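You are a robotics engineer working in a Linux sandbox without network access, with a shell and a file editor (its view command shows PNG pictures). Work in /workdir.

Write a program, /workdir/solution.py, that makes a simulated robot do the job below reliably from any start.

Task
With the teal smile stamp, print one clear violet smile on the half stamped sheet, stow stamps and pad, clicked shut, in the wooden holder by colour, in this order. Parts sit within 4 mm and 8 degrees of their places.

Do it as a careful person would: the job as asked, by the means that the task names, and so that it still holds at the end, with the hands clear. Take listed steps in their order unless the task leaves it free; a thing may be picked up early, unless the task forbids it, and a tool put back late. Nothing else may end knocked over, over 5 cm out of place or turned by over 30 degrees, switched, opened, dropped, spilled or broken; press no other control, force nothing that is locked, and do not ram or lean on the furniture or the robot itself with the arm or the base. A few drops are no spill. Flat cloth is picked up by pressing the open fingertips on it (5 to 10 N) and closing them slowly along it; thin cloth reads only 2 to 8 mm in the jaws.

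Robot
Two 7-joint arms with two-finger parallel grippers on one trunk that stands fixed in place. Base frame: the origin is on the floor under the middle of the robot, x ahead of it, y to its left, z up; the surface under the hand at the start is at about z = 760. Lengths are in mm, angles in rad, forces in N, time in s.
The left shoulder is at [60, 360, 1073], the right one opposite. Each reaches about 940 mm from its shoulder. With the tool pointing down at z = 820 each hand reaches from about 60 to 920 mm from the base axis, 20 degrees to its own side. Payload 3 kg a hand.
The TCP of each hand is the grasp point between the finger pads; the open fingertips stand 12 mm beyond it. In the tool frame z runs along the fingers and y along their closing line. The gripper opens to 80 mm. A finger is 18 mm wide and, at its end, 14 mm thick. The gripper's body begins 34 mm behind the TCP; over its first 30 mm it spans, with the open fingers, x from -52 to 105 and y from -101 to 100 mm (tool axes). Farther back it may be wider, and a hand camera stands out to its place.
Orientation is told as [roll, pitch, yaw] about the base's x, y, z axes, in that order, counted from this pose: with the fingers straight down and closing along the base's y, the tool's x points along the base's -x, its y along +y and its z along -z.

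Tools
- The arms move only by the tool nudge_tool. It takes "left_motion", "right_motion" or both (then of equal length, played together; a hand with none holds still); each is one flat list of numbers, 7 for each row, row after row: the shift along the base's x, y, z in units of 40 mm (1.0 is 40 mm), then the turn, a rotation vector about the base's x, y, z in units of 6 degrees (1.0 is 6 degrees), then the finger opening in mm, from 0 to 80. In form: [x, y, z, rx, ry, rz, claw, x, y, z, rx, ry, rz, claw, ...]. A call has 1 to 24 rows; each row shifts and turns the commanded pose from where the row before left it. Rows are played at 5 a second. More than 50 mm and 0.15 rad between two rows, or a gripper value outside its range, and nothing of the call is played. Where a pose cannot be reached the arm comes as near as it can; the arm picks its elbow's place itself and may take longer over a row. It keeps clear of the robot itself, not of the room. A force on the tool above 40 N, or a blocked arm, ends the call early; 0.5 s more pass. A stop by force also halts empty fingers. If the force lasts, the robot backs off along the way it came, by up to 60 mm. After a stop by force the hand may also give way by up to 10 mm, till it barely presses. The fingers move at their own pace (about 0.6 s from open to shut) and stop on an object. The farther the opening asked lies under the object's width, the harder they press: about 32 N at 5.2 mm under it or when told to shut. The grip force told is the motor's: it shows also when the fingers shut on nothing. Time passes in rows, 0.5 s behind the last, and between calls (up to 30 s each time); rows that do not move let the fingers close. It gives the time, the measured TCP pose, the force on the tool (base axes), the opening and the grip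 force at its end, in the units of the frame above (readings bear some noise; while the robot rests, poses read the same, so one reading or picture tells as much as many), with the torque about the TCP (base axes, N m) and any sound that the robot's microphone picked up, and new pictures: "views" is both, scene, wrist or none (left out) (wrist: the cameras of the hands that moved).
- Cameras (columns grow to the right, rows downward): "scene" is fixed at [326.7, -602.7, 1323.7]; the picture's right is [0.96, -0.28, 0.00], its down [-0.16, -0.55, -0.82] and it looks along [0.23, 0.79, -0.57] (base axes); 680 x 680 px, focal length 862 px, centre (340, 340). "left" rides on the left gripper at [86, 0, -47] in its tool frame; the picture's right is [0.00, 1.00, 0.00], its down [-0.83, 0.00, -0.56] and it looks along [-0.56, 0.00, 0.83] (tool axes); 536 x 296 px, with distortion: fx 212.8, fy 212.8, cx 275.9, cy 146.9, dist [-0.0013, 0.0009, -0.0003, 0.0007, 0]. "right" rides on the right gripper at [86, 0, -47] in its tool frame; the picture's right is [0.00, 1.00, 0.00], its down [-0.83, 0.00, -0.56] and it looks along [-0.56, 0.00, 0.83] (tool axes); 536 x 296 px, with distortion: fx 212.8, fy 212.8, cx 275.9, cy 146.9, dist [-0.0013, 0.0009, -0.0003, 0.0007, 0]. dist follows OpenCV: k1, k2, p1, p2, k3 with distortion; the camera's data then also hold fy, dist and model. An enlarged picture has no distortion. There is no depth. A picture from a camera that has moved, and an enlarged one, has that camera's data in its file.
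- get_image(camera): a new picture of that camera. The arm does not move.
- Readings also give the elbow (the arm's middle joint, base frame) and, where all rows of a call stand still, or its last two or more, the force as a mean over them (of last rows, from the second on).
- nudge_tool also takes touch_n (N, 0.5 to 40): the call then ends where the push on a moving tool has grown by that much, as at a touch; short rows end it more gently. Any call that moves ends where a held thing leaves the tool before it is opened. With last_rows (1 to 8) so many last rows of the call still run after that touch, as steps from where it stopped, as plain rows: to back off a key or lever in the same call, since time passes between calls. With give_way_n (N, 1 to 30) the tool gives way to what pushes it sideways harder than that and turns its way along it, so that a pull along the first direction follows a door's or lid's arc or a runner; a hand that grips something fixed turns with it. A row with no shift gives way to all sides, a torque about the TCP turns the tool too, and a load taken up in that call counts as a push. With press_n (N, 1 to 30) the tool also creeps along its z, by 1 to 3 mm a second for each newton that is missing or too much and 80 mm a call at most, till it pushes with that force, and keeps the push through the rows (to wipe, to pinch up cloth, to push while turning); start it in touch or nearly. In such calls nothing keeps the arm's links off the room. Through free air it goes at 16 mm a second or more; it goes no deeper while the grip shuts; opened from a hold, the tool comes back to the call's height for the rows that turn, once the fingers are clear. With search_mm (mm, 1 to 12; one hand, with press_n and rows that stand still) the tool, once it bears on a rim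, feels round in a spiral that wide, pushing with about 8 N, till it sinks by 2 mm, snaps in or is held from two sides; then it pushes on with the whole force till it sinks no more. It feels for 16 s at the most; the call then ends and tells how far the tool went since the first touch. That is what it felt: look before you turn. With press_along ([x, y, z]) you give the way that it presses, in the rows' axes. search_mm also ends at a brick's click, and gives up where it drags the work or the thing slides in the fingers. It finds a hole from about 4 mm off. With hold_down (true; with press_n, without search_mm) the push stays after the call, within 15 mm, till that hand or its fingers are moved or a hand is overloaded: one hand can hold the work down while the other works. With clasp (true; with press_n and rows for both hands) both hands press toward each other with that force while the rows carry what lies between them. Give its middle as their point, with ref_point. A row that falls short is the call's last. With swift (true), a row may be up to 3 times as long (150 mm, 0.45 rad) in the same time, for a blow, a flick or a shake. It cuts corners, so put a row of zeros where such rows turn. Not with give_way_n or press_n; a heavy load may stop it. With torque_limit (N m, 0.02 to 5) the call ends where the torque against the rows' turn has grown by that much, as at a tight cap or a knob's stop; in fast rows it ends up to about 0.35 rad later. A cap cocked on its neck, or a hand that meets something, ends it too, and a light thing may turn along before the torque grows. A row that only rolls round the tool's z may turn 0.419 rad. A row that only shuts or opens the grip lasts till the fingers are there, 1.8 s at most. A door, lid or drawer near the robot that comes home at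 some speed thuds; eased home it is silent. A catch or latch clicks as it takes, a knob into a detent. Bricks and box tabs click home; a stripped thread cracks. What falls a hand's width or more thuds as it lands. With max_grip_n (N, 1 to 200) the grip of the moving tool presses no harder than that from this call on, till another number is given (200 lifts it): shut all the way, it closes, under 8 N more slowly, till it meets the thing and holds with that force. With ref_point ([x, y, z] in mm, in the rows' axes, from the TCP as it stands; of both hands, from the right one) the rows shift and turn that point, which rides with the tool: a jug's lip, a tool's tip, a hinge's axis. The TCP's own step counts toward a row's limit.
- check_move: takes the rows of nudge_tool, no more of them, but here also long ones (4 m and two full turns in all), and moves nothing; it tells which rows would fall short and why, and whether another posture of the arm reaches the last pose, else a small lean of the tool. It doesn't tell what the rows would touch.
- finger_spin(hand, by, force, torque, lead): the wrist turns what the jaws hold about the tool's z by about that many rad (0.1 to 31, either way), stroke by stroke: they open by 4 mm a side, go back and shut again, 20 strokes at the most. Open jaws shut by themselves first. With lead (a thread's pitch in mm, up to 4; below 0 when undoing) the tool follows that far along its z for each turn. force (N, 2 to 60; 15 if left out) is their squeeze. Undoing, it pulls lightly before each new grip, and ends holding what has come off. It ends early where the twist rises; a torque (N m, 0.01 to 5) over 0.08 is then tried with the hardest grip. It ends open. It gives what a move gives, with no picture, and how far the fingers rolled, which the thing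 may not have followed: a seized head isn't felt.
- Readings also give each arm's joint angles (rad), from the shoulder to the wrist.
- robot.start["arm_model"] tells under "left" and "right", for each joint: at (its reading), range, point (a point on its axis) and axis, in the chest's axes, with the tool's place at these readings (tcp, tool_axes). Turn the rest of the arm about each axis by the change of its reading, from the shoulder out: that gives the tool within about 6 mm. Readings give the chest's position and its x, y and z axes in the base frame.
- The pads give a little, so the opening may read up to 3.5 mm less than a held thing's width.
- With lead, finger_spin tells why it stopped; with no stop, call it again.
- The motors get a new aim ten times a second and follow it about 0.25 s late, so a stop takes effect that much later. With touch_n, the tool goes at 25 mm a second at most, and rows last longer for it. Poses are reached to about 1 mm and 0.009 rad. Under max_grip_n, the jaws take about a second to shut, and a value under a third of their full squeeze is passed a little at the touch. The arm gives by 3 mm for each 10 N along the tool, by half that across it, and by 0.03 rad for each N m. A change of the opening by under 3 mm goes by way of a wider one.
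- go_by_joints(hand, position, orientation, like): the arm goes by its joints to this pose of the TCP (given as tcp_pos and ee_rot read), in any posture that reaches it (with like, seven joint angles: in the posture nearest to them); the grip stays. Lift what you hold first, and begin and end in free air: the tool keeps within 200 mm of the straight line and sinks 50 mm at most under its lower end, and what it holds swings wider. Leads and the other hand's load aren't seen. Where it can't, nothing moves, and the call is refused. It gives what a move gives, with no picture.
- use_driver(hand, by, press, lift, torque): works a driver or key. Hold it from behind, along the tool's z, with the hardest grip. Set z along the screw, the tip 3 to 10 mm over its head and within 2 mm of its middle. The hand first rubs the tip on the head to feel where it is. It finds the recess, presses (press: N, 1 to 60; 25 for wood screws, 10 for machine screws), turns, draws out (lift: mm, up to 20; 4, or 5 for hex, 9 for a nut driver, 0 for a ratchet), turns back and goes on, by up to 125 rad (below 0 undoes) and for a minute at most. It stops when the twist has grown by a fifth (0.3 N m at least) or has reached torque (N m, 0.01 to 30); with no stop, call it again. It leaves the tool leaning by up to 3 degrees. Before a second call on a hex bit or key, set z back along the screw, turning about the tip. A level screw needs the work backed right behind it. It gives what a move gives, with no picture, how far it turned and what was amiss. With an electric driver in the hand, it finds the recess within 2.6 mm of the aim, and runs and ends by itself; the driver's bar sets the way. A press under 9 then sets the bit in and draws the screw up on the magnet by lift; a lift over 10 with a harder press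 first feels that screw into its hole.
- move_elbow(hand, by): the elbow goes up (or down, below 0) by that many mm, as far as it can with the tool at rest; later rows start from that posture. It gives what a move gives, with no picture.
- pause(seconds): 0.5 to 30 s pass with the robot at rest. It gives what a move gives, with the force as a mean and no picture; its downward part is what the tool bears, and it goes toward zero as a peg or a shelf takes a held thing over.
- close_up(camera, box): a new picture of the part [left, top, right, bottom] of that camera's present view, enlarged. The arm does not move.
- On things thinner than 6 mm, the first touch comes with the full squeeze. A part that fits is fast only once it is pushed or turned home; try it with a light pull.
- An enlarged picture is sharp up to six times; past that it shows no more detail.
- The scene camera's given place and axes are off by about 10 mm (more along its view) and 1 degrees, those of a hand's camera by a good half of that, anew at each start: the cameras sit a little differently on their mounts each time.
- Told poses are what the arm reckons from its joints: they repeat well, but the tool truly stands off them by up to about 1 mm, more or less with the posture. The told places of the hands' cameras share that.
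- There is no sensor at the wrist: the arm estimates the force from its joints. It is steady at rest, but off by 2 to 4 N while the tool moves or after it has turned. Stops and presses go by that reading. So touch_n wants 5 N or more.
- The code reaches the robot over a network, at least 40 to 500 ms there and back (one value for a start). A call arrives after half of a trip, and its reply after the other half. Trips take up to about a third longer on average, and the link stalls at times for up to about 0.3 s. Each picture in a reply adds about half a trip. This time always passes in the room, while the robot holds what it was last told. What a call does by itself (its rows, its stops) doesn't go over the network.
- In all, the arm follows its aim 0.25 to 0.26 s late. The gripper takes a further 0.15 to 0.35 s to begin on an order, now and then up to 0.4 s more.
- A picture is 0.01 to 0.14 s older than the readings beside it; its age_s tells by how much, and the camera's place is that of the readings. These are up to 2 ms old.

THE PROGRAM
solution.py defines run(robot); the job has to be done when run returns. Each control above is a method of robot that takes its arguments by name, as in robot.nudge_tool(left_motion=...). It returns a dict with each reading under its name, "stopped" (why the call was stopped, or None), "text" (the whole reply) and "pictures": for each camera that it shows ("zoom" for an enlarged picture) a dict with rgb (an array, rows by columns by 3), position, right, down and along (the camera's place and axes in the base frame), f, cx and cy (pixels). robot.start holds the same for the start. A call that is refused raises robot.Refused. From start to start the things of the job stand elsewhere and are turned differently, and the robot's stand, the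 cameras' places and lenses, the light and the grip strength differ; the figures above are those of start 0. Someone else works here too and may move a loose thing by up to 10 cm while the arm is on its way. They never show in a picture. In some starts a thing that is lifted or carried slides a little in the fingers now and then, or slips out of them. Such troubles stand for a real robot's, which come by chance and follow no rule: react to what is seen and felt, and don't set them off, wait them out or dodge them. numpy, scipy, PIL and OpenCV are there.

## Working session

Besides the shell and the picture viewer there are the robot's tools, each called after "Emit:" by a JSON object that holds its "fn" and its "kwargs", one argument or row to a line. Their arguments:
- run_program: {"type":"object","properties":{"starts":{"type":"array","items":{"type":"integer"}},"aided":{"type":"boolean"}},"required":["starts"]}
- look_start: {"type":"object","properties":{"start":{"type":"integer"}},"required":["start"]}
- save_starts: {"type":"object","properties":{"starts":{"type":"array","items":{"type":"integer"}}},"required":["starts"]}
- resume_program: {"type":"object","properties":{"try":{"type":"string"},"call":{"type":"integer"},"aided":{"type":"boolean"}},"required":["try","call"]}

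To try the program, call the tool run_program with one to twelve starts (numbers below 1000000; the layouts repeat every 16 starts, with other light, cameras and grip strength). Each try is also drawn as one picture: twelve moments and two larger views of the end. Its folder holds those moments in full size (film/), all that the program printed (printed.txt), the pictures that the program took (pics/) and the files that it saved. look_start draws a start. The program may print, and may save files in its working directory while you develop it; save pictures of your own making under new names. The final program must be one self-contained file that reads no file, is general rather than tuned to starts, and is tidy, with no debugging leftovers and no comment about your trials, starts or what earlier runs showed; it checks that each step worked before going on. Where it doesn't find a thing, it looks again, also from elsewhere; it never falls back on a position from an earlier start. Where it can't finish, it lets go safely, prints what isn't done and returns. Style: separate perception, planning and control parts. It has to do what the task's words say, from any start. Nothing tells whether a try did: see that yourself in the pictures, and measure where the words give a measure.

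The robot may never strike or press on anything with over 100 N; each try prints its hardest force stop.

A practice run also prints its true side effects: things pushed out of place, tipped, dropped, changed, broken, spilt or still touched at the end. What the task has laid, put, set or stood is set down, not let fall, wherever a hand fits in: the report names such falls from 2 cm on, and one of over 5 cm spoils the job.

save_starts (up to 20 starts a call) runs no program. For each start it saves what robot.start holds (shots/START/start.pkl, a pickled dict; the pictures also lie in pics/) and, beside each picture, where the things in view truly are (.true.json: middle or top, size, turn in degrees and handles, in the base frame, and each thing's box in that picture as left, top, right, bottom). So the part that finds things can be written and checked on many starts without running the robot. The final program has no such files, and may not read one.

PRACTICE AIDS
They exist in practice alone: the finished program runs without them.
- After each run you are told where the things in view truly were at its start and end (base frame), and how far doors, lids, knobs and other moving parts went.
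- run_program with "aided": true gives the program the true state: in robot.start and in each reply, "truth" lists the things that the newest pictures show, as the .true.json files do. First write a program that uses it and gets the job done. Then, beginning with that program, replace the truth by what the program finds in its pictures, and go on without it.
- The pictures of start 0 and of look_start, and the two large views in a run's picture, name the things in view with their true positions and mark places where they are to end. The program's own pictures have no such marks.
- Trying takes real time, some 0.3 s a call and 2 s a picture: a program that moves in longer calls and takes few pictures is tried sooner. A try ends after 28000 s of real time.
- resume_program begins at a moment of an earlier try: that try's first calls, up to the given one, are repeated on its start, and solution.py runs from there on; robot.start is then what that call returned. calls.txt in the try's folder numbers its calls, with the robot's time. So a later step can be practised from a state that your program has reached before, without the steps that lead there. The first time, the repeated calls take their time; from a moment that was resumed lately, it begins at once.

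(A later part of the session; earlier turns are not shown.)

View /workdir/v/end070_hand.png

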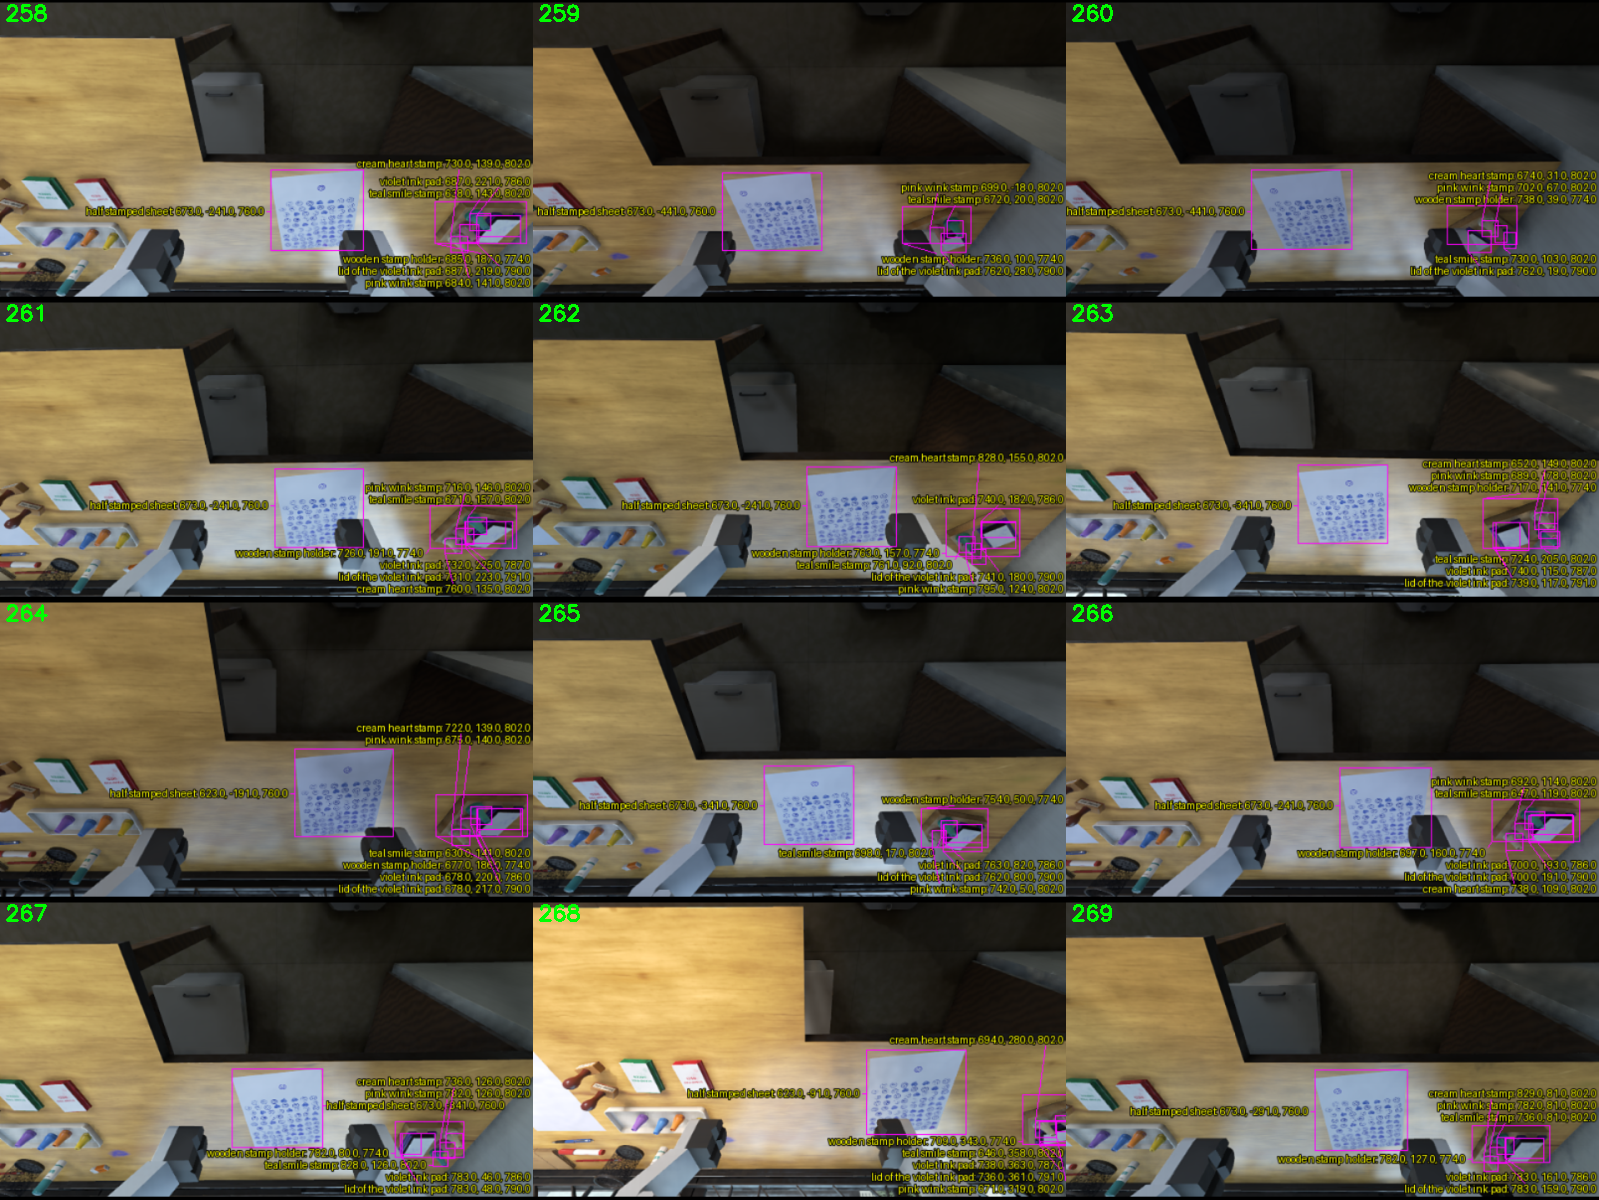

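View /workdir/v/end070_scene.png

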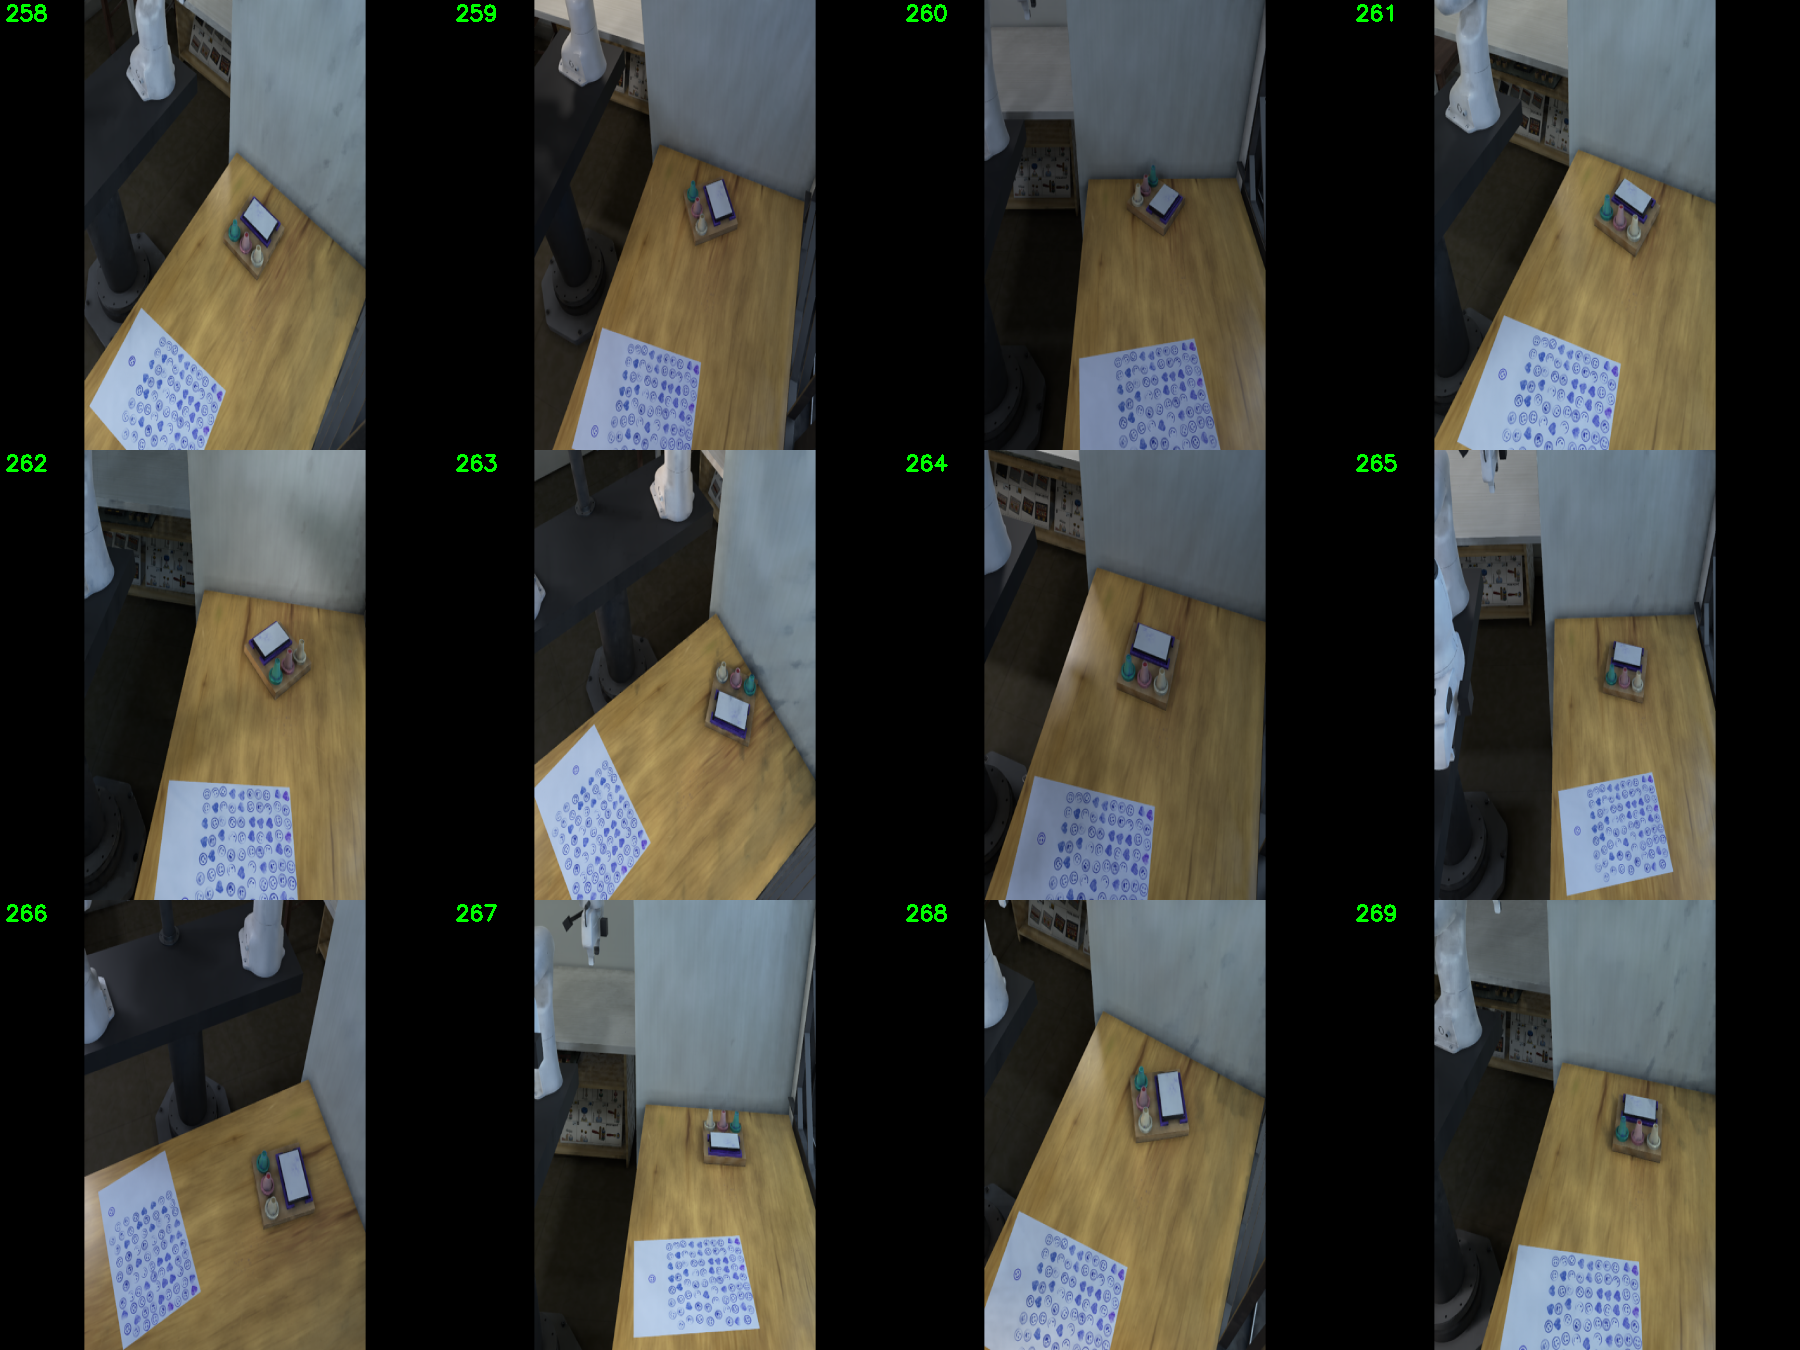

